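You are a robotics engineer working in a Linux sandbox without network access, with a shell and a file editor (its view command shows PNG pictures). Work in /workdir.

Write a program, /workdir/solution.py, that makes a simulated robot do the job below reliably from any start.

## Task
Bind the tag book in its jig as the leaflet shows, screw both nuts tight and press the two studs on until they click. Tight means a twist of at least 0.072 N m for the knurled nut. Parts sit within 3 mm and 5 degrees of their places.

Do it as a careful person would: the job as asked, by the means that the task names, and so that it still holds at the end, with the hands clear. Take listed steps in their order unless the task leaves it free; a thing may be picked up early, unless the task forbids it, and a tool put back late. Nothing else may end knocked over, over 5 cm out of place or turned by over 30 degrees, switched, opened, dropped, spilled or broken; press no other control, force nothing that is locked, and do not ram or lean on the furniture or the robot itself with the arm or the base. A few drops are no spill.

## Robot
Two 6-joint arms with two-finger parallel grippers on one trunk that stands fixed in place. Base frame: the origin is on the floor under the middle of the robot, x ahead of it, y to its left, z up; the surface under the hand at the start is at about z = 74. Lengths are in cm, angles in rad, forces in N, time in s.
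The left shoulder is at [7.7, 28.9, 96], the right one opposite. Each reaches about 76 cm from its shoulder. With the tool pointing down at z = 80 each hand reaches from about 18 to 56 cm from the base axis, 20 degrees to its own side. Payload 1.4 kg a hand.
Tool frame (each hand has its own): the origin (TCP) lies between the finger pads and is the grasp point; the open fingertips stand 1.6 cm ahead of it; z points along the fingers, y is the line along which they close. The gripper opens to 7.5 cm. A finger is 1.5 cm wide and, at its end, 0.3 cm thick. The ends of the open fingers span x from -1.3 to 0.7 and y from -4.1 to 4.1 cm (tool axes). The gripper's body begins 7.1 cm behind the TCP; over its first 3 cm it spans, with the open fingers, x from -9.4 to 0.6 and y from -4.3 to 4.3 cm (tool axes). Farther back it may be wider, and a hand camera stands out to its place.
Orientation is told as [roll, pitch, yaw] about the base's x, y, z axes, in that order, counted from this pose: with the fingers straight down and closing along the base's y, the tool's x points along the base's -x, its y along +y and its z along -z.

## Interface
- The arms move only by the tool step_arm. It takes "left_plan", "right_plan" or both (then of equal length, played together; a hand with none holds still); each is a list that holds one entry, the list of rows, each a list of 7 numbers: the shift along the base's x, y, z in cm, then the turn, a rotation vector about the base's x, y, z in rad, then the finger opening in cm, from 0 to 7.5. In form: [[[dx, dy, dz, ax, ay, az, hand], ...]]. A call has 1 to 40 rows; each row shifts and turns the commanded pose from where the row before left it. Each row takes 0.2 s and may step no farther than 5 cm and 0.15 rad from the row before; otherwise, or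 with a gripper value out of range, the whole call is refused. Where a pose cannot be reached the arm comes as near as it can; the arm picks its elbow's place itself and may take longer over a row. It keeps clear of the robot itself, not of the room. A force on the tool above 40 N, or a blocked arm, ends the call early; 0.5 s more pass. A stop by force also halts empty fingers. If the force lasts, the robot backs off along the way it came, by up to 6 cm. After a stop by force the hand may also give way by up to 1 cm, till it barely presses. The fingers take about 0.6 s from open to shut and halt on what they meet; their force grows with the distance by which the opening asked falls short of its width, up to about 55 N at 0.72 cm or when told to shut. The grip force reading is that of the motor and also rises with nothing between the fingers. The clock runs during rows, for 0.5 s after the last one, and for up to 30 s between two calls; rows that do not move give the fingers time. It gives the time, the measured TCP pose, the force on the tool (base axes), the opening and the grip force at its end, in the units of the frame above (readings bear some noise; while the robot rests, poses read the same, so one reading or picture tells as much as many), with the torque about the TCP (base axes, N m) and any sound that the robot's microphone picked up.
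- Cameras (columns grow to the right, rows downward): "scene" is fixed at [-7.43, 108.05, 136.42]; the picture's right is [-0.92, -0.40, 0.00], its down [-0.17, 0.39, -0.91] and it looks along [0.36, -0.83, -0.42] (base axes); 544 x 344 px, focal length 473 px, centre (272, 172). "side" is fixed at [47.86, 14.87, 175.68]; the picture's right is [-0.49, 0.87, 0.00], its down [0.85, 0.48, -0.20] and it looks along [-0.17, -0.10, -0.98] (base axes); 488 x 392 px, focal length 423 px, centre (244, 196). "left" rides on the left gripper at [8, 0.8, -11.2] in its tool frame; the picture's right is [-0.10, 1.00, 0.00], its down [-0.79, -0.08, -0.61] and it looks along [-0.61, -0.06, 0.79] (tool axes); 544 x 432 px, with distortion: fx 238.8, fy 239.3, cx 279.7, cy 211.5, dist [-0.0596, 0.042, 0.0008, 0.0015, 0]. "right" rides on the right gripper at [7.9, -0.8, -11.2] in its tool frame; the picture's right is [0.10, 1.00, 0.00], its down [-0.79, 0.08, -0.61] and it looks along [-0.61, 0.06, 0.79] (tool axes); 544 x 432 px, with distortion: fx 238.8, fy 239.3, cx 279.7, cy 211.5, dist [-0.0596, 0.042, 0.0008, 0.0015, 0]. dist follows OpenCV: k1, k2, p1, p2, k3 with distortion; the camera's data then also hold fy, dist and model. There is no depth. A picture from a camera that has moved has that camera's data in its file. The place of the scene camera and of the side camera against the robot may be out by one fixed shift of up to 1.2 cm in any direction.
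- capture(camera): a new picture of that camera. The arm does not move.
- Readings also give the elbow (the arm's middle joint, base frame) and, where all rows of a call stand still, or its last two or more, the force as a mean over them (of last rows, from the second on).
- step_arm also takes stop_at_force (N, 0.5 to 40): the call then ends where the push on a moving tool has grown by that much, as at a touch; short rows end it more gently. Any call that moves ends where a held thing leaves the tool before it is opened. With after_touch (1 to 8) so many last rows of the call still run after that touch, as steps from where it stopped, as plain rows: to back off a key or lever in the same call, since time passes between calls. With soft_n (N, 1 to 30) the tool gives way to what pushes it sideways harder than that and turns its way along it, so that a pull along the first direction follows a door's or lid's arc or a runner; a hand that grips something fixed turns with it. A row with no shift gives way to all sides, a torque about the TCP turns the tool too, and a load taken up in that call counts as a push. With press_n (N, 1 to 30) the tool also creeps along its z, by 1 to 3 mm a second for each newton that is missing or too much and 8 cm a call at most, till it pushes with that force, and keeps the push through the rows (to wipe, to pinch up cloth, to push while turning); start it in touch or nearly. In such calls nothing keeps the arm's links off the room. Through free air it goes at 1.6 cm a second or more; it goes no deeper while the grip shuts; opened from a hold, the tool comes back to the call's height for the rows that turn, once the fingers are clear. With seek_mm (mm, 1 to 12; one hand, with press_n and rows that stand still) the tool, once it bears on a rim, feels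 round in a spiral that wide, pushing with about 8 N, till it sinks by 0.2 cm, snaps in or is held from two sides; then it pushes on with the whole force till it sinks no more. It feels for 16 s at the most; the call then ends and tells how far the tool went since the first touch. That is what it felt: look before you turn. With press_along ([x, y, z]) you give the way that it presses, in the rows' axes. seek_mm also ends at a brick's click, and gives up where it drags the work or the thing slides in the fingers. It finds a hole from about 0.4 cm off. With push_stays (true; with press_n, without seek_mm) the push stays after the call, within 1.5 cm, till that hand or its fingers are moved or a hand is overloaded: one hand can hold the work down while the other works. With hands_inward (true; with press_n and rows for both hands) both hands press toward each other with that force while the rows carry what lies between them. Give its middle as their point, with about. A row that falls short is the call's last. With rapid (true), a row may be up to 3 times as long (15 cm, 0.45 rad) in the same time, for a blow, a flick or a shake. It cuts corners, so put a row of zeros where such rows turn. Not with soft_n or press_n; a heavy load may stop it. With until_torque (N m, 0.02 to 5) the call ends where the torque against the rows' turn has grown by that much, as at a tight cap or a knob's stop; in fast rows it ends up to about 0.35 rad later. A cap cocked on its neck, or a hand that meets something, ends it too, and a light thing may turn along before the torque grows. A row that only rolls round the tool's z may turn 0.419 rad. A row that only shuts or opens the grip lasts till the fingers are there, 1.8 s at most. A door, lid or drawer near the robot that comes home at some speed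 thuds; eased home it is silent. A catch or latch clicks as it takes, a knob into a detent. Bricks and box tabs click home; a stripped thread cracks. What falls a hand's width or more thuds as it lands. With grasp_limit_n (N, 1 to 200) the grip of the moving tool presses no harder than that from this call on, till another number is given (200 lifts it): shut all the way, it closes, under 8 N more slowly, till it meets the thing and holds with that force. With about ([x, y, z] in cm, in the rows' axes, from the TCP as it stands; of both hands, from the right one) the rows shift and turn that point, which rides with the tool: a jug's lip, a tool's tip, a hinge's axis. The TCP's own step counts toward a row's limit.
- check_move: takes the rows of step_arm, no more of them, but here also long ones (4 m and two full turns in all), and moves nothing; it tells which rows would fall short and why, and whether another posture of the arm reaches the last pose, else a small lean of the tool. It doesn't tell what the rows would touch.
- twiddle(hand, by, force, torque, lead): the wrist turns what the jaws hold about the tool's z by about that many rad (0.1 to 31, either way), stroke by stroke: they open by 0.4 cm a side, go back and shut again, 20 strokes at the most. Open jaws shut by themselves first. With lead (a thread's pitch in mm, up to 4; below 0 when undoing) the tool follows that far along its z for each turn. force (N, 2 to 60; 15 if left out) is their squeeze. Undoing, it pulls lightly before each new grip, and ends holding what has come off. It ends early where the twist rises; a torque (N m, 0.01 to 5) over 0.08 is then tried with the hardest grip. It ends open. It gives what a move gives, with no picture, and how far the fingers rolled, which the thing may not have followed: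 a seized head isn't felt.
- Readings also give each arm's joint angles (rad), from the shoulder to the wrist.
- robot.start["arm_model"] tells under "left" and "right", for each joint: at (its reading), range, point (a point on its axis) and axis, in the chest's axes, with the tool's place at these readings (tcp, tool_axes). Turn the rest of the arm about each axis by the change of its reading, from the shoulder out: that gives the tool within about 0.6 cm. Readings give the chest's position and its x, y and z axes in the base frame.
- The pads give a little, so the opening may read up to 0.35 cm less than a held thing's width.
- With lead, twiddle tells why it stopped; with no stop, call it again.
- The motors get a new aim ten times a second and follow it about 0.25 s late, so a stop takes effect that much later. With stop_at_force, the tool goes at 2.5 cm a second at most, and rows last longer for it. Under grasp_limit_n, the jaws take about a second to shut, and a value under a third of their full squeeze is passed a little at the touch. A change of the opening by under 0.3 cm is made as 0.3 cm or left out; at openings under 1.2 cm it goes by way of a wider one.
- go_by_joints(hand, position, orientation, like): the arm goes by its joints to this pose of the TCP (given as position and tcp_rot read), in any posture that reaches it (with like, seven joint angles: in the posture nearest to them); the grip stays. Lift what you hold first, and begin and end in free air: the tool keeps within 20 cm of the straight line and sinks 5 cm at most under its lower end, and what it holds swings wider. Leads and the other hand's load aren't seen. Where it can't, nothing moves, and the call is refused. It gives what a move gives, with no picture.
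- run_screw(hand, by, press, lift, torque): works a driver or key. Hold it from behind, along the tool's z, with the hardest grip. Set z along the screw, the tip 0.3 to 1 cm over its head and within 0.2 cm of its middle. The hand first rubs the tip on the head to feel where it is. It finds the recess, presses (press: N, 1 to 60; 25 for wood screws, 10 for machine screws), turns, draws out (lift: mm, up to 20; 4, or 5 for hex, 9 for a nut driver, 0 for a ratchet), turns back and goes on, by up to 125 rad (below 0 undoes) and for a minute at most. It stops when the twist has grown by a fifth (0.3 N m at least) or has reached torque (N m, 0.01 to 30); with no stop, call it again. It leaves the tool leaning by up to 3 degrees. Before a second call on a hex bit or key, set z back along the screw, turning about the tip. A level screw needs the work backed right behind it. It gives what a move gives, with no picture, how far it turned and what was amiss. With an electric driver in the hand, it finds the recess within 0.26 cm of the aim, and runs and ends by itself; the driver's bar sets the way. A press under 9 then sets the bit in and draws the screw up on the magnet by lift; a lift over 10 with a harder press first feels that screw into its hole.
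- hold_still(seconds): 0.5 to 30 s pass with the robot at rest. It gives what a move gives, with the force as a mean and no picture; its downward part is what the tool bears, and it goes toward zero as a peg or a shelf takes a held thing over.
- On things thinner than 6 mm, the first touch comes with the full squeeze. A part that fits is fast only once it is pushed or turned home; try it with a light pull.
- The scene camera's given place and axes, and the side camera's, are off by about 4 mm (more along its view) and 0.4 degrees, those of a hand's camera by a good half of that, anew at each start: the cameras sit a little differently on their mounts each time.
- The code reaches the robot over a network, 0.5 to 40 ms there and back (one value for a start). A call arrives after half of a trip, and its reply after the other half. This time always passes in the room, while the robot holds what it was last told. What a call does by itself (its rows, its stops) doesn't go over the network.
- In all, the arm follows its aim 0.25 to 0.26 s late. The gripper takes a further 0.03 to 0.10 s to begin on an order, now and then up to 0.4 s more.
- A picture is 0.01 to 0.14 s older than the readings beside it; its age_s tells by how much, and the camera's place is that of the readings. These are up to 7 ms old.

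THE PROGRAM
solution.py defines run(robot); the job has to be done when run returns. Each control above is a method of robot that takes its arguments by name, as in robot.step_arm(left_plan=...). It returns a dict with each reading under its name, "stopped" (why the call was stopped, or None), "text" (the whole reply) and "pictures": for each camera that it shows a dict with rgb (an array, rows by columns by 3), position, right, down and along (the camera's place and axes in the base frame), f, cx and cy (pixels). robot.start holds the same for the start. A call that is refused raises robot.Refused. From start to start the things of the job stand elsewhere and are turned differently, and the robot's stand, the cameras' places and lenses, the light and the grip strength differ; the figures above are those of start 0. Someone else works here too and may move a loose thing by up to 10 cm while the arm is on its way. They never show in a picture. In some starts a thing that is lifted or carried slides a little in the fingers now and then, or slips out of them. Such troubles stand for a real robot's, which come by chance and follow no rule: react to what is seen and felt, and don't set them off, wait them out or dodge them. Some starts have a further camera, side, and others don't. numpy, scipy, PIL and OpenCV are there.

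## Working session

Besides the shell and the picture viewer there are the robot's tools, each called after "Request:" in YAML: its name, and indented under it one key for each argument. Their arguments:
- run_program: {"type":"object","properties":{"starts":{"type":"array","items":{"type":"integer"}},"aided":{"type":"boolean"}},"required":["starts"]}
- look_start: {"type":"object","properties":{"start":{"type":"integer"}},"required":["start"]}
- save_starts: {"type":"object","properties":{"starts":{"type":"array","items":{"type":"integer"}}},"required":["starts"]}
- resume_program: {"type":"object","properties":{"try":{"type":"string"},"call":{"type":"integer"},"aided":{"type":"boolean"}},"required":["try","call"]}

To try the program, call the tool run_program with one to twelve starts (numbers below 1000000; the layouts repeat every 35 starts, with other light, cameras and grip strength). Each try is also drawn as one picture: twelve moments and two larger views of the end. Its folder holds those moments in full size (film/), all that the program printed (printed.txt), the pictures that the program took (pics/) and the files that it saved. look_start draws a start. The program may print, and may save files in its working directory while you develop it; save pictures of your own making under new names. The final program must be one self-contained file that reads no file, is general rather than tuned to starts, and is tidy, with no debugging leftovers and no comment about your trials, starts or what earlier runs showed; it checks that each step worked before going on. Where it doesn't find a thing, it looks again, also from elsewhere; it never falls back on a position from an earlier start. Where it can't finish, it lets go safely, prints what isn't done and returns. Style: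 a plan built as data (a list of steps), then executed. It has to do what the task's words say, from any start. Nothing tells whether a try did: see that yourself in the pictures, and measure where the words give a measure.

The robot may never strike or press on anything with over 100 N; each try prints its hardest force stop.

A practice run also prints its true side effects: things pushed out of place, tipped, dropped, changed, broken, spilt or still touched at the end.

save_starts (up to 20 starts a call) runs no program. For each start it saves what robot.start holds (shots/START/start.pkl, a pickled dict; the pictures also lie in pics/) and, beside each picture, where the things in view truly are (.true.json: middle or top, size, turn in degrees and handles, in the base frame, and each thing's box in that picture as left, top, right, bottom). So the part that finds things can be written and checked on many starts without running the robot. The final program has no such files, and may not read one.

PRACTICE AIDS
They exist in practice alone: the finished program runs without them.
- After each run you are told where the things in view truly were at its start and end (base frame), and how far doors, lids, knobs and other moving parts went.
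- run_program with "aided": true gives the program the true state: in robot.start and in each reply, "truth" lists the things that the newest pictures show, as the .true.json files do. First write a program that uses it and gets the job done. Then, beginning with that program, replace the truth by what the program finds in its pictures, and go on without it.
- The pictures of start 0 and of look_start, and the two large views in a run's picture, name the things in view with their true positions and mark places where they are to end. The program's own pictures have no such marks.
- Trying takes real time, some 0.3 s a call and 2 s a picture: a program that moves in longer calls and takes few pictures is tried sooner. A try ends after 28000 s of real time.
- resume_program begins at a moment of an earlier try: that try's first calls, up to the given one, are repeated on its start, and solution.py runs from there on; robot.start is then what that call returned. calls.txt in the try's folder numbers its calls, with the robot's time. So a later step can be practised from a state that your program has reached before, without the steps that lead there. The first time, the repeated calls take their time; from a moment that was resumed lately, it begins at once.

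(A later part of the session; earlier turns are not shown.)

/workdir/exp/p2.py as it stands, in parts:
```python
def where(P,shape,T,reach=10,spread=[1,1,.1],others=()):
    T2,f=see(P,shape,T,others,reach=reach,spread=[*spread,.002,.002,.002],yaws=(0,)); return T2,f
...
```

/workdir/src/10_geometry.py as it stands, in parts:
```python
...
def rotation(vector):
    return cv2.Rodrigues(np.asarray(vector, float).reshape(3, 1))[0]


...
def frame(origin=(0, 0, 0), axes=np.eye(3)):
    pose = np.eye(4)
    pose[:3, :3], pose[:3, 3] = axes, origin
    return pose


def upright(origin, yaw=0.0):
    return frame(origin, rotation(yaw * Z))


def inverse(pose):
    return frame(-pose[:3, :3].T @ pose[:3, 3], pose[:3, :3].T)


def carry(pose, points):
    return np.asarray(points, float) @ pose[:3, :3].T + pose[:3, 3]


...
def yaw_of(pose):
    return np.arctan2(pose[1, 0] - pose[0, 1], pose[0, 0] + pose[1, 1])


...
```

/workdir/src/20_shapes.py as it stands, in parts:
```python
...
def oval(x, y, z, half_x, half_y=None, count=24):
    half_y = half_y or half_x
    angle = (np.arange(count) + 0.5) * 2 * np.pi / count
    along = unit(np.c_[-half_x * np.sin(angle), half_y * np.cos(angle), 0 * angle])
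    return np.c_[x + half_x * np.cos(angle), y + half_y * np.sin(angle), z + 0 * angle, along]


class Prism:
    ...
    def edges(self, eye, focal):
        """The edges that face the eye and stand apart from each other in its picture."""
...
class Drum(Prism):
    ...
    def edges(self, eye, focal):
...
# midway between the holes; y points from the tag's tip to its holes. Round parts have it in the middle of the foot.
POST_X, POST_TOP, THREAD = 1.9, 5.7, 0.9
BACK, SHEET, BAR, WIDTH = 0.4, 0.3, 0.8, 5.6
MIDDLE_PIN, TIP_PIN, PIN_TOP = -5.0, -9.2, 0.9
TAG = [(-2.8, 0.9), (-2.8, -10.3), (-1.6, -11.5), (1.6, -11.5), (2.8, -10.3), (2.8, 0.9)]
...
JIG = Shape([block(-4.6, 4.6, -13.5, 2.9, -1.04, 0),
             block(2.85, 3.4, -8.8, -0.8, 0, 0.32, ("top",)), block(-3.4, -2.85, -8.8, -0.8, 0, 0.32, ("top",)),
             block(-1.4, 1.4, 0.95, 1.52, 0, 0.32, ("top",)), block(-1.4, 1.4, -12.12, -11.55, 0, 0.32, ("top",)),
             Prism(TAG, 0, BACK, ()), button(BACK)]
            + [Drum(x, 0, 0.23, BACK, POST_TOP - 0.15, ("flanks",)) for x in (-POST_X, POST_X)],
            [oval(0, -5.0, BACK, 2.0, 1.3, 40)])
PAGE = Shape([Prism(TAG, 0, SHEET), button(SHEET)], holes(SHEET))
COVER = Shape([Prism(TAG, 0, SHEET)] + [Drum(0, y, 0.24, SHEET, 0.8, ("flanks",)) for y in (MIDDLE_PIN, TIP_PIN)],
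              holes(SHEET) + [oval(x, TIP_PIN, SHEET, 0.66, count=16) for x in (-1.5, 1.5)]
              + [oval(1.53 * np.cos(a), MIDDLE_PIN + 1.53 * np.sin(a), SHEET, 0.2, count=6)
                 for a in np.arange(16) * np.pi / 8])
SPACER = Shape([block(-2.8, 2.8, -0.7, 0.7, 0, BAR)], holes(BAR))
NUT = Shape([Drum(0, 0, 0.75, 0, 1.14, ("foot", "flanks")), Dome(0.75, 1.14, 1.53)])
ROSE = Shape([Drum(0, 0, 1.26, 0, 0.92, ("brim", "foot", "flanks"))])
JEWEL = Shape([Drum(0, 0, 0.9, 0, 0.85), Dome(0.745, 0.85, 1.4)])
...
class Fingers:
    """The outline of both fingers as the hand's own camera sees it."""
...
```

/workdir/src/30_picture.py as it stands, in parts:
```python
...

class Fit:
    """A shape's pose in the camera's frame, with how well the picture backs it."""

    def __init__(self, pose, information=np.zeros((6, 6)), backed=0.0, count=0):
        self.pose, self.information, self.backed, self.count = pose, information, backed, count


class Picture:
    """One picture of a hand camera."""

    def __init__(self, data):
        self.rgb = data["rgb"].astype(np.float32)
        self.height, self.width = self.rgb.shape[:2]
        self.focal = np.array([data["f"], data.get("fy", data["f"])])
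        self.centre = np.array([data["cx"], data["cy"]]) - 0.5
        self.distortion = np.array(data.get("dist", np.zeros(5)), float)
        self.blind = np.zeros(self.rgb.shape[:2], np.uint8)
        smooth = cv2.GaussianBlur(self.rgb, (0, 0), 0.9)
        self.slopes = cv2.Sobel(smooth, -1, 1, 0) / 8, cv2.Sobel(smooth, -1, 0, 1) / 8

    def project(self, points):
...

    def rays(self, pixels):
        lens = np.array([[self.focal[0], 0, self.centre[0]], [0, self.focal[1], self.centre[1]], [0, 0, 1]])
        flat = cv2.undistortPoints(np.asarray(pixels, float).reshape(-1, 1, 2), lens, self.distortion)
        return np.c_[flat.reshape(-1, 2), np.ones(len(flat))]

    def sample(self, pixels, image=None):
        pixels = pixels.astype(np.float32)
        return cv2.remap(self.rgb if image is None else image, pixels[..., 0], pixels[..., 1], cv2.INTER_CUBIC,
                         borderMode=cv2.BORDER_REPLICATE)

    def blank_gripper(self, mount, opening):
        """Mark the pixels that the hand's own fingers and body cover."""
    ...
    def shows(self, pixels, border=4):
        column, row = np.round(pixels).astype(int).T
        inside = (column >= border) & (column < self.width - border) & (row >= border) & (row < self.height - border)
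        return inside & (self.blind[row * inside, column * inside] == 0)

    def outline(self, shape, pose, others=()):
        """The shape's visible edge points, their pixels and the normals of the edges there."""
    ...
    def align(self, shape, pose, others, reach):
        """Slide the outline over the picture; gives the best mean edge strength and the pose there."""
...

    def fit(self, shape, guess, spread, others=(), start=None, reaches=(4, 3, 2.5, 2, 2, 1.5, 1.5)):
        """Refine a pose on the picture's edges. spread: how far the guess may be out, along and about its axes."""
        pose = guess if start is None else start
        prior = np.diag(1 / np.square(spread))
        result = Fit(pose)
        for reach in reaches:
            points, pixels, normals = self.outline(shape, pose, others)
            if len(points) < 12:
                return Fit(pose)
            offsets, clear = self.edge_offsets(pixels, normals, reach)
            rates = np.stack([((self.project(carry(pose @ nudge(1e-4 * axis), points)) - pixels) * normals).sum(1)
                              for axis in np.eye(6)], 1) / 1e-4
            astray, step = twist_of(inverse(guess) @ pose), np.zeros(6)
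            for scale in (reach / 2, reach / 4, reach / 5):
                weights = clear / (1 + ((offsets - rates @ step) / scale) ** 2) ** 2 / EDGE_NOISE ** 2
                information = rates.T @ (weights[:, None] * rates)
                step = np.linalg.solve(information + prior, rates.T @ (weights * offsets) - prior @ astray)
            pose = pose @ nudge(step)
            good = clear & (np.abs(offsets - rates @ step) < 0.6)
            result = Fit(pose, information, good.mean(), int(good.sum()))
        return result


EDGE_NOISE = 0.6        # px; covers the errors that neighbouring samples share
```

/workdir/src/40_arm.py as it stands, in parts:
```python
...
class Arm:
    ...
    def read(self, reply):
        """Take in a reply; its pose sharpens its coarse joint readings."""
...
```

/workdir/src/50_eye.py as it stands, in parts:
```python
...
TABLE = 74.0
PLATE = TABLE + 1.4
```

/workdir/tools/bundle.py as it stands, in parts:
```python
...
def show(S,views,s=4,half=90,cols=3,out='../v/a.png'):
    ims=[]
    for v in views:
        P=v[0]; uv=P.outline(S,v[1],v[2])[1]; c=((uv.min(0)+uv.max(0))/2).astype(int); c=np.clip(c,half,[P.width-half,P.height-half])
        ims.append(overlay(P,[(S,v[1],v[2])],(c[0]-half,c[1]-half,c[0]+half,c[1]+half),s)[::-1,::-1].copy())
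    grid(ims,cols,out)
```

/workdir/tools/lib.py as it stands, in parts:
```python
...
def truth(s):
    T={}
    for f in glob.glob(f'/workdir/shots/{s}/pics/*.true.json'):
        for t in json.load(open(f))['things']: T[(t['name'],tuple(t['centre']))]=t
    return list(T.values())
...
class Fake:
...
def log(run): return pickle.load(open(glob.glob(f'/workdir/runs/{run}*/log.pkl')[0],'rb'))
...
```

```bash
cd /workdir && mkdir -p old && cp -r src old/src_proto && cp -r exp old/exp_proto && cat > src/25_kinds.py <<'E'


# ---------------------------------------------------------------- kinds of thing

CELL = 0.25                             # of the plan views in which things are looked for


def tints(rgb):
    """Redness, blueness and brightness, on scales that a change of light only shifts."""
    logs = np.log(np.maximum(rgb, 0) + 8.0)
    return np.stack([logs[..., 0] - logs[..., 1], logs[..., 2] - logs[..., 1], logs.mean(-1)], -1)


def disc(radius, y=0.0):
    return oval(0, y, 0, radius)[:, :2]


class Kind:
    """A kind of thing. Its face is an outline seen from above, less a gap; its tint is counted from the table's."""

    def __init__(self, name, shape, tint, height, width, outline=None, gap=None, tint_spread=0.07):
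        self.name, self.shape, self.tint, self.height, self.width = name, shape, np.array(tint), height, width
        self.round, self.tint_spread = outline is None, tint_spread
        self.outline, self.gap = disc(width / 2) if self.round else np.array(outline), gap
        self.middle = np.r_[(self.outline.min(0) + self.outline.max(0)) / 2, 0]
        self.radius = np.linalg.norm(self.outline - self.middle[:2], axis=1).max()
        cells = np.argwhere(self.stencil(0)[0])
        self.face = np.c_[(cells - cells.max(0) / 2 - cells.min(0) / 2) * CELL + self.middle[:2], [height] * len(cells)]

    def likeness(self, tint):
        """From 0 to 1; a thing in shadow is darker, but keeps its hue."""
        off = tint - self.tint
        shade = off[..., 2] / np.where(off[..., 2] > 0, 0.2, 0.45)
        return np.exp(-0.5 * ((off[..., :2] ** 2).sum(-1) / self.tint_spread ** 2 + shade ** 2))

    def stencil(self, yaw):
        """The cells of a plan view that the face covers, and those of a band round it."""
        half = int(self.radius / CELL) + 5
        face = np.zeros((2 * half + 1, 2 * half + 1), np.uint8)
        for corners, value in ((self.outline, 1), (self.gap, 0)):
            if corners is not None:
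                cells = (corners - self.middle[:2]) @ rotation(yaw * Z)[:2, :2].T / CELL + half
                cv2.fillPoly(face, [np.round(16 * cells[:, ::-1]).astype(np.int32)], value, shift=4)
        narrow, wide = (cv2.getStructuringElement(cv2.MORPH_ELLIPSE, (size, size)) for size in (3, 9))
        band = cv2.dilate(face, wide) - cv2.dilate(face, narrow)
        return cv2.erode(face, narrow).astype(np.float32), band.astype(np.float32)


def page(name, tint):
    return Kind(name, PAGE, tint, SHEET, WIDTH, TAG, disc(1.1, -9.1))


BINDING_JIG = Kind("jig", JIG, (-0.13, 0.21, -0.43), 0, 9.2, JIG.solids[0].corners, np.array(TAG))
SPACER_BAR = Kind("spacer bar", SPACER, (0.17, -0.02, -0.85), BAR, WIDTH, SPACER.solids[0].corners)
PINK_PAGE = page("pink page", (0.23, 0.24, 0.05))
CREAM_PAGE = page("cream page", (-0.02, 0.04, 0.11))
GOLD_PAGE = page("gold page", (0.11, -0.34, -0.16))
FRONT_COVER = Kind("front cover", COVER, (-0.64, 0.18, -0.33), SHEET, WIDTH, TAG, tint_spread=0.15)
KNURLED_NUT = Kind("nut", NUT, (0.08, -0.28, -0.2), 1.14, 1.5, tint_spread=0.11)
ROSE_STUD = Kind("rose stud", ROSE, (0.73, 0.18, -1.22), 0.92, 2.8, tint_spread=0.18)
JEWEL_STUD = Kind("jewel stud", JEWEL, (-0.24, 0.58, -0.57), 1.1, 1.8, tint_spread=0.16)
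PARTS = [SPACER_BAR, PINK_PAGE, CREAM_PAGE, GOLD_PAGE, FRONT_COVER, KNURLED_NUT, ROSE_STUD, JEWEL_STUD]
E
python3 - <<'E'
import re
s=open('/workdir/src/30_picture.py').read()
s=s.replace('''class Fit:
    """A shape's pose in the camera's frame, with how well the picture backs it."""

    def __init__(self, pose, information=np.zeros((6, 6)), backed=0.0, count=0):
        self.pose, self.information, self.backed, self.count = pose, information, backed, count
''','''EDGE_NOISE = 0.6        # px; covers the errors that neighbouring samples share


class Fit:
    """A shape's pose, with the share and the number of its edge points that the picture backs."""

    def __init__(self, pose, information=np.zeros((6, 6)), backed=0.0, count=0):
        self.pose, self.information, self.backed, self.count = pose, information, backed, count
''')
s=s.replace('''    def __init__(self, data):
        self.rgb = data["rgb"].astype(np.float32)
''','''    def __init__(self, data, camera=np.eye(4)):
        self.rgb, self.camera, self.table_tint = data["rgb"].astype(np.float32), camera, None
''')
s=s.replace('''    def rays(self, pixels):
        lens = np.array([[self.focal[0], 0, self.centre[0]], [0, self.focal[1], self.centre[1]], [0, 0, 1]])
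        flat = cv2.undistortPoints(np.asarray(pixels, float).reshape(-1, 1, 2), lens, self.distortion)
        return np.c_[flat.reshape(-1, 2), np.ones(len(flat))]

    def sample(self, pixels, image=None):
        pixels = pixels.astype(np.float32)
        return cv2.remap(self.rgb if image is None else image, pixels[..., 0], pixels[..., 1], cv2.INTER_CUBIC,
                         borderMode=cv2.BORDER_REPLICATE)
''','''    def sample(self, pixels):
        pixels = pixels.astype(np.float32)
        return cv2.remap(self.rgb, pixels[..., 0], pixels[..., 1], cv2.INTER_CUBIC, borderMode=cv2.BORDER_REPLICATE)
''')
s=s.replace('''        column, row = np.round(pixels).astype(int).T
''','''        column, row = np.moveaxis(np.round(pixels).astype(int), -1, 0)
''')
s=s.replace('''    def fit(self, shape, guess, spread, others=(), start=None, reaches=(4, 3, 2.5, 2, 2, 1.5, 1.5)):
        """Refine a pose on the picture's edges. spread: how far the guess may be out, along and about its axes."""
        pose = guess if start is None else start
        prior''','''    def refine(self, shape, pose, guess, spread, others, reaches):
        """Draw a pose, in the camera's frame, onto the picture's edges."""
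        prior''')
s=s[:s.index("\n\nEDGE_NOISE = 0.6        # px; covers the errors that neighbouring samples share\n",600)]
s+='''
    def fit(self, shape, expected, spread, reach, others=(), turns=(0,)):
        """Find a shape within reach pixels of its expected pose. spread: how far that may be out, along and
        about its own axes. others: (shape, pose) of what may hide it. turns: of the first guesses."""
        back = inverse(self.camera)
        guess, others = back @ expected, [(other, back @ pose) for other, pose in others]
        start = max((self.align(shape, guess @ upright((0, 0, 0), turn), others, reach) for turn in turns),
                    key=lambda aligned: aligned[0])[1]
        reaches = (6, 5, 4, 3, 2.5, 2, 2, 1.5, 1.5) if reach > 8 else (3, 2.5, 2, 2, 1.5, 1.5)
        fit = self.refine(shape, start, guess, spread, others, reaches)
        fit.pose = self.camera @ fit.pose
        return fit

    def tints_at(self, points):
        """The tints at a grid of points, and which of them the picture shows."""
        seen = carry(inverse(self.camera), points)
        pixels = self.project(seen)
        return tints(self.sample(pixels)), self.shows(pixels) & (seen[..., 2] > 3)

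    def plan_view(self, area, height):
        """A level grid over an area (least and greatest x and y), with its tints and which of them show."""
        x, y = np.mgrid[area[0]:area[1]:CELL, area[2]:area[3]:CELL]
        points = np.stack([x, y, 0 * x + height], -1)
        return (points, *self.tints_at(points))

    def common_tint(self, area):
        """The tint of the well-lit table."""
        _, found, shown = self.plan_view(area, TABLE)
        found = found[shown]
        return np.median(found[found[:, 2] > np.median(found[:, 2])], axis=0)

    def resembles(self, kind, pose):
        """How well the face of a thing at this pose has the tint of its kind."""
        found, shown = self.tints_at(carry(pose, kind.face)[None])
        return kind.likeness(found[shown] - self.table_tint).mean() if shown.mean() > 0.25 else 0.0

    def candidates(self, kind, area, level):
        """Poses at which a face of the kind's size and tint stands out from what is round it, the best first."""
        points, found, shown = self.plan_view(area, level + kind.height)
        shown = shown.astype(np.float32)
        alike = (kind.likeness(found - self.table_tint) * shown).astype(np.float32)
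        best, best_yaw = np.zeros(shown.shape), np.zeros(shown.shape)
        for yaw in [0] if kind.round else np.arange(0, np.pi, 0.8 / kind.radius):
            face, band = kind.stencil(yaw)
            face_sum, face_shown, band_sum, band_shown = (
                cv2.filter2D(image, -1, stencil / stencil.sum(), borderType=cv2.BORDER_CONSTANT)
                for stencil in (face, band) for image in (alike, shown))
            score = face_sum / np.maximum(face_shown, 0.7) - band_sum / np.maximum(band_shown, 0.3)
            best_yaw, best = np.where(score > best, yaw, best_yaw), np.maximum(score, best)
        for _ in range(5):
            cell = np.unravel_index(best.argmax(), best.shape)
            if best[cell] < 0.15:
                return
            yield upright(points[cell] - kind.height * Z, best_yaw[cell])
            best[np.linalg.norm(points - points[cell], axis=-1) < max(2.5, 0.7 * kind.radius)] = 0

    def fit_loose(self, kind, expected, reach, others=()):
        """Fit a thing that lies somewhere near its expected pose; backed is 0 if it has the wrong tint."""
        spread = [1.5, 1.5, 0.3, 0.003, 0.003, 0.003] if kind.round else [1.5, 1.5, 1, 0.04, 0.04, 0.15]
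        fit = self.fit(kind.shape, expected, spread, reach, others, (0,) if kind.round else (-0.05, 0, 0.05))
        fit.alike = self.resembles(kind, fit.pose)
        fit.backed *= fit.alike > 0.25
        return fit

    def search(self, kind, area, level, others=()):
        """The fits of all things of a kind that stand in an area at about this level, the best first."""
        fits = []
        for middle in self.candidates(kind, area, level):
            ends = (0,) if kind.round or kind is SPACER_BAR else (0, np.pi)
            fits.append(max((self.fit_loose(kind, middle @ upright((0, 0, 0), end) @ frame(-kind.middle), 9, others)
                             for end in ends), key=lambda fit: fit.backed))
        return sorted(fits, key=lambda fit: -fit.backed)
'''
open('/workdir/src/30_picture.py','w').write(s)
s=open('/workdir/src/20_shapes.py').read()
s=s.replace("POST_X, POST_TOP, THREAD = 1.9, 5.7, 0.9\n","TABLE, TRAY, PLATE = 74.0, 74.6, 75.4\nPOST_X, POST_TOP, THREAD = 1.9, 5.7, 0.9\n")
open('/workdir/src/20_shapes.py','w').write(s)
E
rm src/50_eye.py; cat > src/50_hand.py <<'E'


# ---------------------------------------------------------------- hands

class Hand(Arm):
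    """An arm with its camera, whose true place on the hand comes from where it sees the fingers."""

    def __init__(self, robot, side):
        super().__init__(robot, side)
        data = robot.start["pictures"][side]
        axes = Rotation.from_matrix(np.transpose([data["right"], data["down"], data["along"]])).as_matrix()
        drawn = inverse(frame(data["position"], axes)) @ self.pose
        self.mount = inverse(Picture(data).fit(Fingers(self.opening), drawn, [0.25] * 3 + [0.004] * 3, 12).pose)
E
cat > tools/s1.py <<'E'
from lib import *
import time
rows=[]
for s in map(int,sys.argv[1:]):
    st=start(s); TR=[t for t in truth(s) if 'foot_top_z' in t]
    for h in('left','right'):
        H=Hand(Fake(st),h); P=Picture(st['pictures'][h],H.pose@H.mount); P.blank_gripper(H.mount,H.opening); P.table_tint=P.common_tint((28,64,-48,48))
        out=[]; t0=time.time()
        jx=[t['centre'][0] for t in TR if t['name'] in('binding jig','back cover')] or [55]
        for K in [BINDING_JIG]+PARTS:
            for f in P.search(K,(20,jx[0]+12,-50,55),PLATE if K is BINDING_JIG else 75.4 if K.height==SHEET else TRAY):
                c=carry(f.pose,K.middle); key={'jig':'jig','front cover':'teal','rose stud':'rose','jewel stud':'jewel'}.get(K.name,K.name)
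                d=min([np.linalg.norm(c[:2]-t['centre'][:2]) for t in TR if key in t['name']] or [99])
                rows.append((K.name,d<3.5,f.backed,f.count,f.alike))
                out.append('%s%s %.2f/%d/%.2f'%('' if d<3.5 else '!',K.name[:4],f.backed,f.count,f.alike)+(' y%d'%np.degrees(yaw_of(f.pose)) if K.radius>4 else ''))
        print(s,h[0],'%.1fs'%(time.time()-t0),' | '.join(out))
E
cd tools && python3 s1.py 0 2 3 5 8 11 13 16
```

```text
0 l 3.4s jig 0.95/516/0.54 y-2 | !jig 0.36/190/0.44 y-20 | !jig 0.35/160/0.47 y-18 | !jig 0.35/93/0.35 y-106 | !jig 0.27/133/0.50 y-106 | spac 1.00/47/0.58 | spac 1.00/71/0.26 | spac 0.96/45/0.73 | !spac 0.72/34/0.73 | spac 0.00/31/0.04 | pink 0.99/104/0.70 y0 | !pink 0.66/76/0.49 y0 | !pink 0.59/38/0.51 y179 | !pink 0.45/40/0.44 y79 | !pink 0.38/24/0.40 y96 | crea 0.82/90/0.79 y-17 | !crea 0.54/62/0.85 y90 | !crea 0.43/29/0.38 y-82 | !crea 0.40/22/0.74 y95 | !crea 0.35/39/0.63 y-102 | gold 0.96/107/0.57 y1 | !gold 0.56/62/0.33 y-179 | !gold 0.50/55/0.37 y0 | fron 0.95/217/0.75 y-16 | !fron 0.46/106/0.34 y167 | fron 0.36/81/0.34 y77 | !fron 0.34/79/0.32 y-105 | !fron 0.33/63/0.49 y-26 | nut 0.90/52/0.59 | !nut 0.59/36/0.59 | !nut 0.53/31/0.60 | !nut 0.37/20/0.52 | !nut 0.36/21/0.50 | rose 0.63/22/0.47 | jewe 0.76/54/0.64
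0 r 3.3s jig 0.99/337/0.50 y2 | !jig 0.42/221/0.45 y168 | !jig 0.34/138/0.39 y179 | !jig 0.33/105/0.42 y-101 | !jig 0.28/89/0.66 y-103 | spac 0.91/43/0.34 | !spac 0.42/29/0.28 | !spac 0.36/27/0.27 | !spac 0.34/25/0.28 | !spac 0.00/29/0.22 | pink 0.70/84/0.58 y5 | !pink 0.53/42/0.46 y6 | !pink 0.47/52/0.27 y9 | crea 0.98/121/0.84 y-11 | !crea 0.67/49/0.69 y5 | !crea 0.61/69/0.65 y-83 | !crea 0.40/59/0.65 y131 | !crea 0.24/19/0.65 y81 | gold 0.85/55/0.50 y6 | !gold 0.56/68/0.34 y6 | !gold 0.52/29/0.36 y71 | fron 0.94/229/0.77 y-11 | !fron 0.38/104/0.28 y-100 | !fron 0.35/69/0.50 y-22 | !fron 0.29/73/0.34 y175 | fron 0.29/79/0.36 y91 | !nut 0.72/29/0.59 | !nut 0.56/32/0.43 | nut 0.55/33/0.59 | !nut 0.42/24/0.64 | nut 0.00/51/0.25 | !rose 0.52/17/0.56 | jewe 0.72/52/0.72
2 l 3.4s jig 0.96/448/0.53 y0 | !jig 0.40/111/0.55 y2 | !jig 0.38/181/0.48 y174 | !jig 0.35/132/0.41 y-5 | !jig 0.31/113/0.29 y168 | spac 0.98/46/0.41 | spac 0.96/45/0.66 | spac 0.60/28/0.61 | !spac 0.00/24/0.02 | !spac 0.00/30/0.02 | !pink 0.74/53/0.26 y178 | !pink 0.57/39/0.27 y-128 | crea 0.89/98/0.75 y-7 | !crea 0.56/53/0.59 y-7 | !crea 0.51/46/0.89 y179 | !crea 0.47/46/0.47 y86 | !crea 0.45/46/0.30 y-87 | gold 1.00/71/0.55 y3 | !gold 0.62/66/0.37 y3 | !gold 0.49/44/0.27 y1 | fron 0.83/162/0.71 y-6 | !fron 0.44/102/0.31 y-178 | !nut 0.59/34/0.61 | !nut 0.56/32/0.46 | !nut 0.47/19/0.71 | !nut 0.47/27/0.55 | !nut 0.45/27/0.76 | !jewe 0.73/30/0.63
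2 r 3.5s jig 0.98/134/0.68 y0 | !jig 0.54/146/0.36 y173 | !jig 0.49/167/0.32 y-6 | !jig 0.46/246/0.26 y-95 | !jig 0.33/175/0.30 y-1 | spac 1.00/47/0.79 | spac 0.81/38/0.59 | spac 0.81/38/0.60 | !spac 0.53/25/0.36 | spac 0.28/13/0.52 | pink 0.86/87/0.68 y4 | !pink 0.55/61/0.50 y3 | !pink 0.55/28/0.28 y127 | !pink 0.53/30/0.48 y-174 | crea 0.99/74/0.84 y-5 | !crea 0.71/37/0.44 y110 | !crea 0.71/41/0.61 y94 | !crea 0.62/21/0.77 y6 | !crea 0.56/55/0.66 y-6 | gold 0.99/112/0.54 y4 | !gold 0.54/49/0.38 y3 | gold 0.47/54/0.32 y11 | fron 0.86/141/0.73 y-5 | !fron 0.28/69/0.44 y174 | nut 0.75/43/0.63 | !nut 0.51/28/0.64 | !nut 0.49/28/0.82 | !nut 0.42/24/0.31 | !nut 0.00/46/0.08 | rose 0.61/20/0.55
3 l 3.1s !jig 0.68/264/0.46 y-3 | !jig 0.59/84/0.49 y7 | !jig 0.36/122/0.49 y92 | !jig 0.00/66/0.22 y88 | !jig 0.00/71/0.03 y1 | spac 0.98/46/0.61 | spac 0.89/51/0.65 | !spac 0.55/26/0.30 | !spac 0.51/24/0.32 | !spac 0.42/24/0.32 | !pink 0.54/58/0.30 y71 | !pink 0.41/24/0.32 y-21 | !crea 0.70/59/0.68 y-92 | !crea 0.45/46/0.60 y-2 | !crea 0.39/33/0.51 y8 | !crea 0.32/41/0.74 y0 | !crea 0.24/10/0.70 y2 | gold 0.94/47/0.47 y3 | !gold 0.00/34/0.09 y2 | !nut 0.74/43/0.53 | !nut 0.58/19/0.54 | !nut 0.56/30/0.64 | !nut 0.49/28/0.77 | !nut 0.38/23/0.29 | !rose 0.94/16/0.63
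3 r 3.4s jig 0.92/60/0.82 y0 | !jig 0.55/168/0.41 y178 | !jig 0.49/174/0.42 y3 | !jig 0.49/219/0.48 y-1 | !jig 0.34/95/0.38 y-85 | spac 1.00/47/0.72 | spac 0.79/34/0.55 | spac 0.64/30/0.62 | spac 0.55/26/0.62 | spac 0.54/15/0.58 | pink 0.86/95/0.66 y4 | !pink 0.52/59/0.38 y-2 | !pink 0.38/32/0.30 y-167 | crea 0.99/80/0.73 y0 | !crea 0.48/68/0.63 y168 | !crea 0.46/44/0.51 y-3 | !crea 0.16/10/0.59 y-88 | !crea 0.00/51/0.07 y9 | gold 0.93/92/0.43 y5 | !gold 0.70/52/0.37 y4 | !gold 0.41/47/0.31 y6 | fron 0.95/193/0.70 y0 | !fron 0.55/36/0.62 y4 | !fron 0.38/93/0.41 y178 | nut 0.80/43/0.42 | nut 0.69/40/0.66 | !nut 0.50/28/0.85 | !nut 0.26/14/0.51 | !nut 0.00/24/0.05 | rose 0.70/23/0.41 | rose 0.70/23/0.41 | jewe 0.58/42/0.34
5 l 3.0s !jig 0.94/384/0.52 y3 | !jig 0.66/102/0.55 y11 | !jig 0.34/131/0.46 y-78 | !jig 0.00/134/0.20 y86 | !jig 0.00/94/0.18 y78 | spac 1.00/57/0.54 | spac 0.89/42/0.26 | !spac 0.84/48/0.54 | !spac 0.00/26/0.05 | !spac 0.00/29/0.07 | !pink 0.93/39/0.60 y-78 | !pink 0.61/28/0.77 y20 | !pink 0.50/43/0.41 y-171 | !pink 0.49/47/0.33 y108 | !crea 0.69/73/0.57 y79 | !crea 0.52/74/0.76 y-78 | !crea 0.49/38/0.62 y-88 | !crea 0.39/58/0.81 y-78 | !crea 0.33/51/0.62 y93 | gold 0.60/41/0.26 y-168 | gold 0.55/58/0.28 y-8 | !fron 0.00/73/0.21 y93 | !fron 0.00/70/0.23 y116 | !nut 0.68/40/0.51 | !nut 0.52/24/0.71 | !nut 0.43/19/0.64 | !nut 0.42/25/0.81 | !nut 0.00/32/0.09 | !rose 0.74/26/0.45
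5 r 3.1s jig 0.98/368/0.63 y0 | !jig 0.63/200/0.30 y98 | !jig 0.49/214/0.58 y-8 | !jig 0.47/246/0.48 y171 | !jig 0.31/100/0.69 y-97 | spac 1.00/47/0.67 | spac 0.73/19/0.52 | spac 0.71/25/0.36 | !spac 0.66/31/0.27 | spac 0.60/28/0.41 | pink 0.89/49/0.56 y6 | pink 0.54/39/0.28 y13 | crea 0.98/121/0.77 y-8 | !crea 0.70/80/0.64 y97 | !crea 0.53/37/0.66 y-90 | !crea 0.38/47/0.49 y172 | !crea 0.37/44/0.37 y-148 | fron 0.99/242/0.71 y-7 | !fron 0.48/92/0.46 y-6 | !fron 0.42/89/0.40 y-5 | !fron 0.38/103/0.29 y74 | !fron 0.00/98/0.21 y77 | nut 0.98/53/0.66 | nut 0.95/57/0.60 | !nut 0.62/36/0.48 | !nut 0.54/28/0.72 | !nut 0.00/37/0.00 | rose 0.72/23/0.48 | jewe 0.69/51/0.54
8 l 3.1s jig 0.95/424/0.57 y-2 | !jig 0.54/133/0.46 y76 | !jig 0.46/196/0.33 y-9 | !jig 0.42/71/0.47 y78 | !jig 0.33/115/0.58 y0 | spac 1.00/28/0.73 | spac 1.00/47/0.72 | spac 1.00/53/0.41 | spac 0.96/45/0.59 | spac 0.64/28/0.60 | !pink 0.57/59/0.27 y38 | !pink 0.00/40/0.24 y-175 | !pink 0.00/76/0.15 y81 | !pink 0.00/51/0.05 y80 | pink 0.00/29/0.00 y170 | crea 0.90/99/0.69 y-9 | !crea 0.56/52/0.40 y-6 | !crea 0.46/58/0.68 y171 | crea 0.45/52/0.38 y-92 | !crea 0.41/63/0.58 y86 | gold 1.00/81/0.56 y-10 | !gold 0.64/71/0.40 y-9 | !gold 0.55/37/0.30 y-118 | fron 0.96/197/0.66 y-8 | !fron 0.41/78/0.33 y-2 | !fron 0.40/91/0.29 y-1 | nut 0.89/49/0.65 | !nut 0.79/27/0.51 | !nut 0.54/29/0.79 | !nut 0.46/27/0.55 | !nut 0.41/25/0.60 | jewe 0.73/51/0.70
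8 r 3.2s jig 0.95/297/0.70 y-1 | !jig 0.47/170/0.30 y-7 | !jig 0.42/166/0.47 y172 | !jig 0.38/186/0.32 y-8 | !jig 0.35/131/0.65 y-95 | spac 0.98/46/0.68 | spac 0.81/38/0.82 | spac 0.62/59/0.58 | !spac 0.52/42/0.53 | spac 0.49/23/0.52 | pink 0.85/105/0.62 y-5 | pink 0.62/94/0.50 y169 | !pink 0.58/74/0.44 y80 | !pink 0.56/74/0.34 y172 | crea 0.93/120/0.83 y-6 | crea 0.48/61/0.71 y174 | !crea 0.45/33/0.70 y94 | !crea 0.32/23/0.49 y1 | !crea 0.13/19/0.56 y-5 | gold 0.92/92/0.61 y-9 | !gold 0.65/39/0.37 y-98 | !gold 0.52/76/0.35 y-8 | fron 0.99/178/0.75 y-6 | !fron 0.51/60/0.31 y-2 | !fron 0.34/82/0.36 y-4 | nut 0.68/38/0.47 | !nut 0.57/33/0.32 | !nut 0.55/32/0.57 | nut 0.51/30/0.63 | !nut 0.35/15/0.46 | !rose 0.62/21/0.45
11 l 3.2s jig 0.97/551/0.70 y0 | !jig 0.42/158/0.29 y0 | !jig 0.38/160/0.32 y-9 | !jig 0.31/136/0.46 y-6 | !jig 0.26/104/0.47 y-167 | spac 1.00/47/0.72 | spac 1.00/47/0.65 | spac 1.00/47/0.48 | spac 0.96/45/0.60 | spac 0.53/25/0.62 | pink 0.97/107/0.78 y0 | !pink 0.65/73/0.54 y-1 | pink 0.56/47/0.45 y177 | !pink 0.40/48/0.29 y123 | !pink 0.39/42/0.33 y-78 | crea 0.88/93/0.58 y-11 | !crea 0.69/51/0.88 y179 | !crea 0.47/50/0.64 y168 | !crea 0.44/32/0.70 y-104 | !crea 0.32/22/0.70 y-1 | gold 0.98/126/0.66 y0 | !gold 0.64/98/0.48 y0 | !gold 0.58/80/0.38 y0 | !gold 0.38/48/0.36 y79 | !gold 0.00/43/0.23 y92 | fron 0.97/221/0.68 y-10 | !fron 0.42/88/0.42 y168 | !fron 0.37/86/0.34 y174 | nut 0.94/45/0.68 | nut 0.62/35/0.60 | !nut 0.44/23/0.82 | !nut 0.40/21/0.84 | !nut 0.00/34/0.06 | rose 0.64/21/0.57 | jewe 0.68/48/0.66
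11 r 3.0s jig 0.99/404/0.71 y0 | !jig 0.38/156/0.35 y170 | !jig 0.34/148/0.56 y-11 | !jig 0.34/135/0.62 y-99 | !jig 0.20/91/0.28 y1 | spac 0.94/44/0.82 | spac 0.91/43/0.65 | !spac 0.47/21/0.27 | spac 0.00/17/0.16 | !spac 0.00/17/0.20 | pink 0.00/26/0.24 y138 | !pink 0.00/39/0.18 y0 | crea 0.95/167/0.66 y-9 | !crea 0.55/69/0.57 y-93 | !crea 0.51/40/0.48 y3 | !crea 0.37/31/0.40 y179 | !crea 0.12/10/0.60 y-8 | fron 0.97/237/0.74 y-9 | !fron 0.32/80/0.43 y170 | !fron 0.29/79/0.25 y-99 | !fron 0.26/66/0.39 y149 | !fron 0.21/50/0.40 y-100 | nut 0.95/53/0.60 | !nut 0.72/23/0.32 | !nut 0.67/41/0.53 | nut 0.65/35/0.57 | !nut 0.00/18/0.12 | !rose 0.65/13/0.40 | jewe 0.51/19/0.47
13 l 2.9s jig 0.97/440/0.66 y3 | !jig 0.56/224/0.56 y7 | jig 0.49/141/0.35 y-177 | !jig 0.45/134/0.29 y-175 | !jig 0.43/141/0.70 y-81 | !spac 0.62/48/0.29 | !spac 0.58/46/0.29 | spac 0.00/47/0.25 | !spac 0.00/42/0.04 | pink 0.93/42/0.64 y16 | !pink 0.64/63/0.35 y84 | !pink 0.49/35/0.36 y-179 | !pink 0.48/43/0.36 y-129 | !crea 0.69/62/0.64 y-98 | !crea 0.64/73/0.62 y-87 | !crea 0.58/42/0.73 y92 | !crea 0.48/63/0.73 y98 | !crea 0.40/61/0.75 y-163 | gold 0.96/142/0.64 y8 | !gold 0.58/89/0.37 y9 | !gold 0.53/41/0.34 y-66 | !gold 0.00/83/0.15 y96 | !nut 0.82/50/0.25 | !nut 0.65/36/0.54 | !nut 0.63/38/0.31 | !nut 0.58/31/0.72 | !nut 0.51/30/0.37
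13 r 3.3s jig 0.99/334/0.70 y0 | !jig 0.44/190/0.45 y2 | !jig 0.41/178/0.51 y-7 | !jig 0.31/131/0.47 y-179 | !jig 0.29/117/0.74 y-98 | spac 1.00/47/0.67 | spac 0.98/46/0.72 | spac 0.85/40/0.69 | !spac 0.00/18/0.01 | !spac 0.00/23/0.23 | pink 0.95/106/0.72 y3 | pink 0.67/75/0.53 y3 | !pink 0.57/68/0.39 y0 | pink 0.54/67/0.31 y-92 | !pink 0.47/50/0.30 y102 | crea 0.96/125/0.86 y-7 | !crea 0.58/61/0.74 y-178 | !crea 0.58/61/0.72 y179 | !crea 0.47/73/0.73 y-97 | crea 0.45/72/0.37 y-97 | gold 0.98/139/0.57 y3 | !gold 0.75/59/0.46 y-175 | gold 0.64/75/0.27 y92 | !gold 0.62/95/0.35 y3 | fron 0.98/223/0.77 y-7 | !fron 0.32/79/0.36 y-8 | !fron 0.29/79/0.28 y75 | !fron 0.27/51/0.51 y-112 | !fron 0.26/61/0.36 y118 | nut 0.86/48/0.66 | nut 0.82/47/0.66 | !nut 0.68/39/0.47 | !nut 0.46/26/0.46 | !nut 0.42/24/0.58 | rose 0.59/19/0.45
16 l 3.2s jig 0.94/407/0.58 y0 | !jig 0.43/196/0.37 y167 | !jig 0.43/103/0.49 y179 | !jig 0.40/160/0.54 y-8 | !jig 0.35/118/0.39 y94 | spac 1.00/47/0.71 | spac 1.00/47/0.72 | spac 1.00/47/0.46 | spac 1.00/47/0.71 | spac 0.96/45/0.67 | pink 1.00/58/0.88 y1 | !pink 0.58/47/0.31 y-2 | !pink 0.55/66/0.28 y-127 | !pink 0.52/42/0.30 y157 | crea 0.86/95/0.77 y-12 | !crea 0.65/102/0.89 y-2 | !crea 0.62/98/0.90 y178 | !crea 0.54/45/0.89 y178 | !crea 0.45/75/0.89 y-1 | gold 0.93/99/0.62 y1 | !gold 0.65/72/0.44 y2 | !gold 0.48/28/0.47 y86 | !gold 0.37/39/0.26 y2 | fron 0.91/184/0.71 y-11 | !fron 0.41/94/0.32 y-4 | !fron 0.41/74/0.32 y179 | !nut 0.72/42/0.48 | !nut 0.55/29/0.80 | !nut 0.47/25/0.88 | !nut 0.46/27/0.68 | !nut 0.44/27/0.74 | jewe 0.65/44/0.69
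16 r 3.2s jig 0.97/341/0.71 y-2 | !jig 0.50/184/0.31 y2 | !jig 0.44/192/0.50 y-12 | !jig 0.40/156/0.52 y-14 | !jig 0.30/113/0.70 y-101 | spac 0.89/42/0.69 | spac 0.64/30/0.73 | spac 0.60/28/0.60 | !spac 0.53/25/0.56 | !spac 0.40/19/0.26 | pink 0.91/92/0.77 y0 | pink 0.66/45/0.74 y1 | !pink 0.52/60/0.34 y176 | !pink 0.49/49/0.34 y-95 | crea 0.92/119/0.89 y-12 | !crea 0.67/78/0.54 y-95 | !crea 0.54/69/0.59 y-93 | !crea 0.50/49/0.53 y-5 | !crea 0.40/25/0.66 y-2 | gold 0.85/47/0.64 y0 | !gold 0.51/58/0.31 y0 | !gold 0.00/41/0.15 y76 | fron 0.97/188/0.79 y-12 | !fron 0.37/64/0.34 y173 | !fron 0.33/80/0.38 y-10 | !fron 0.29/78/0.31 y79 | nut 0.95/53/0.57 | nut 0.72/43/0.64 | !nut 0.43/25/0.35 | !nut 0.00/22/0.11 | !nut 0.00/35/0.01 | rose 0.47/16/0.46
```

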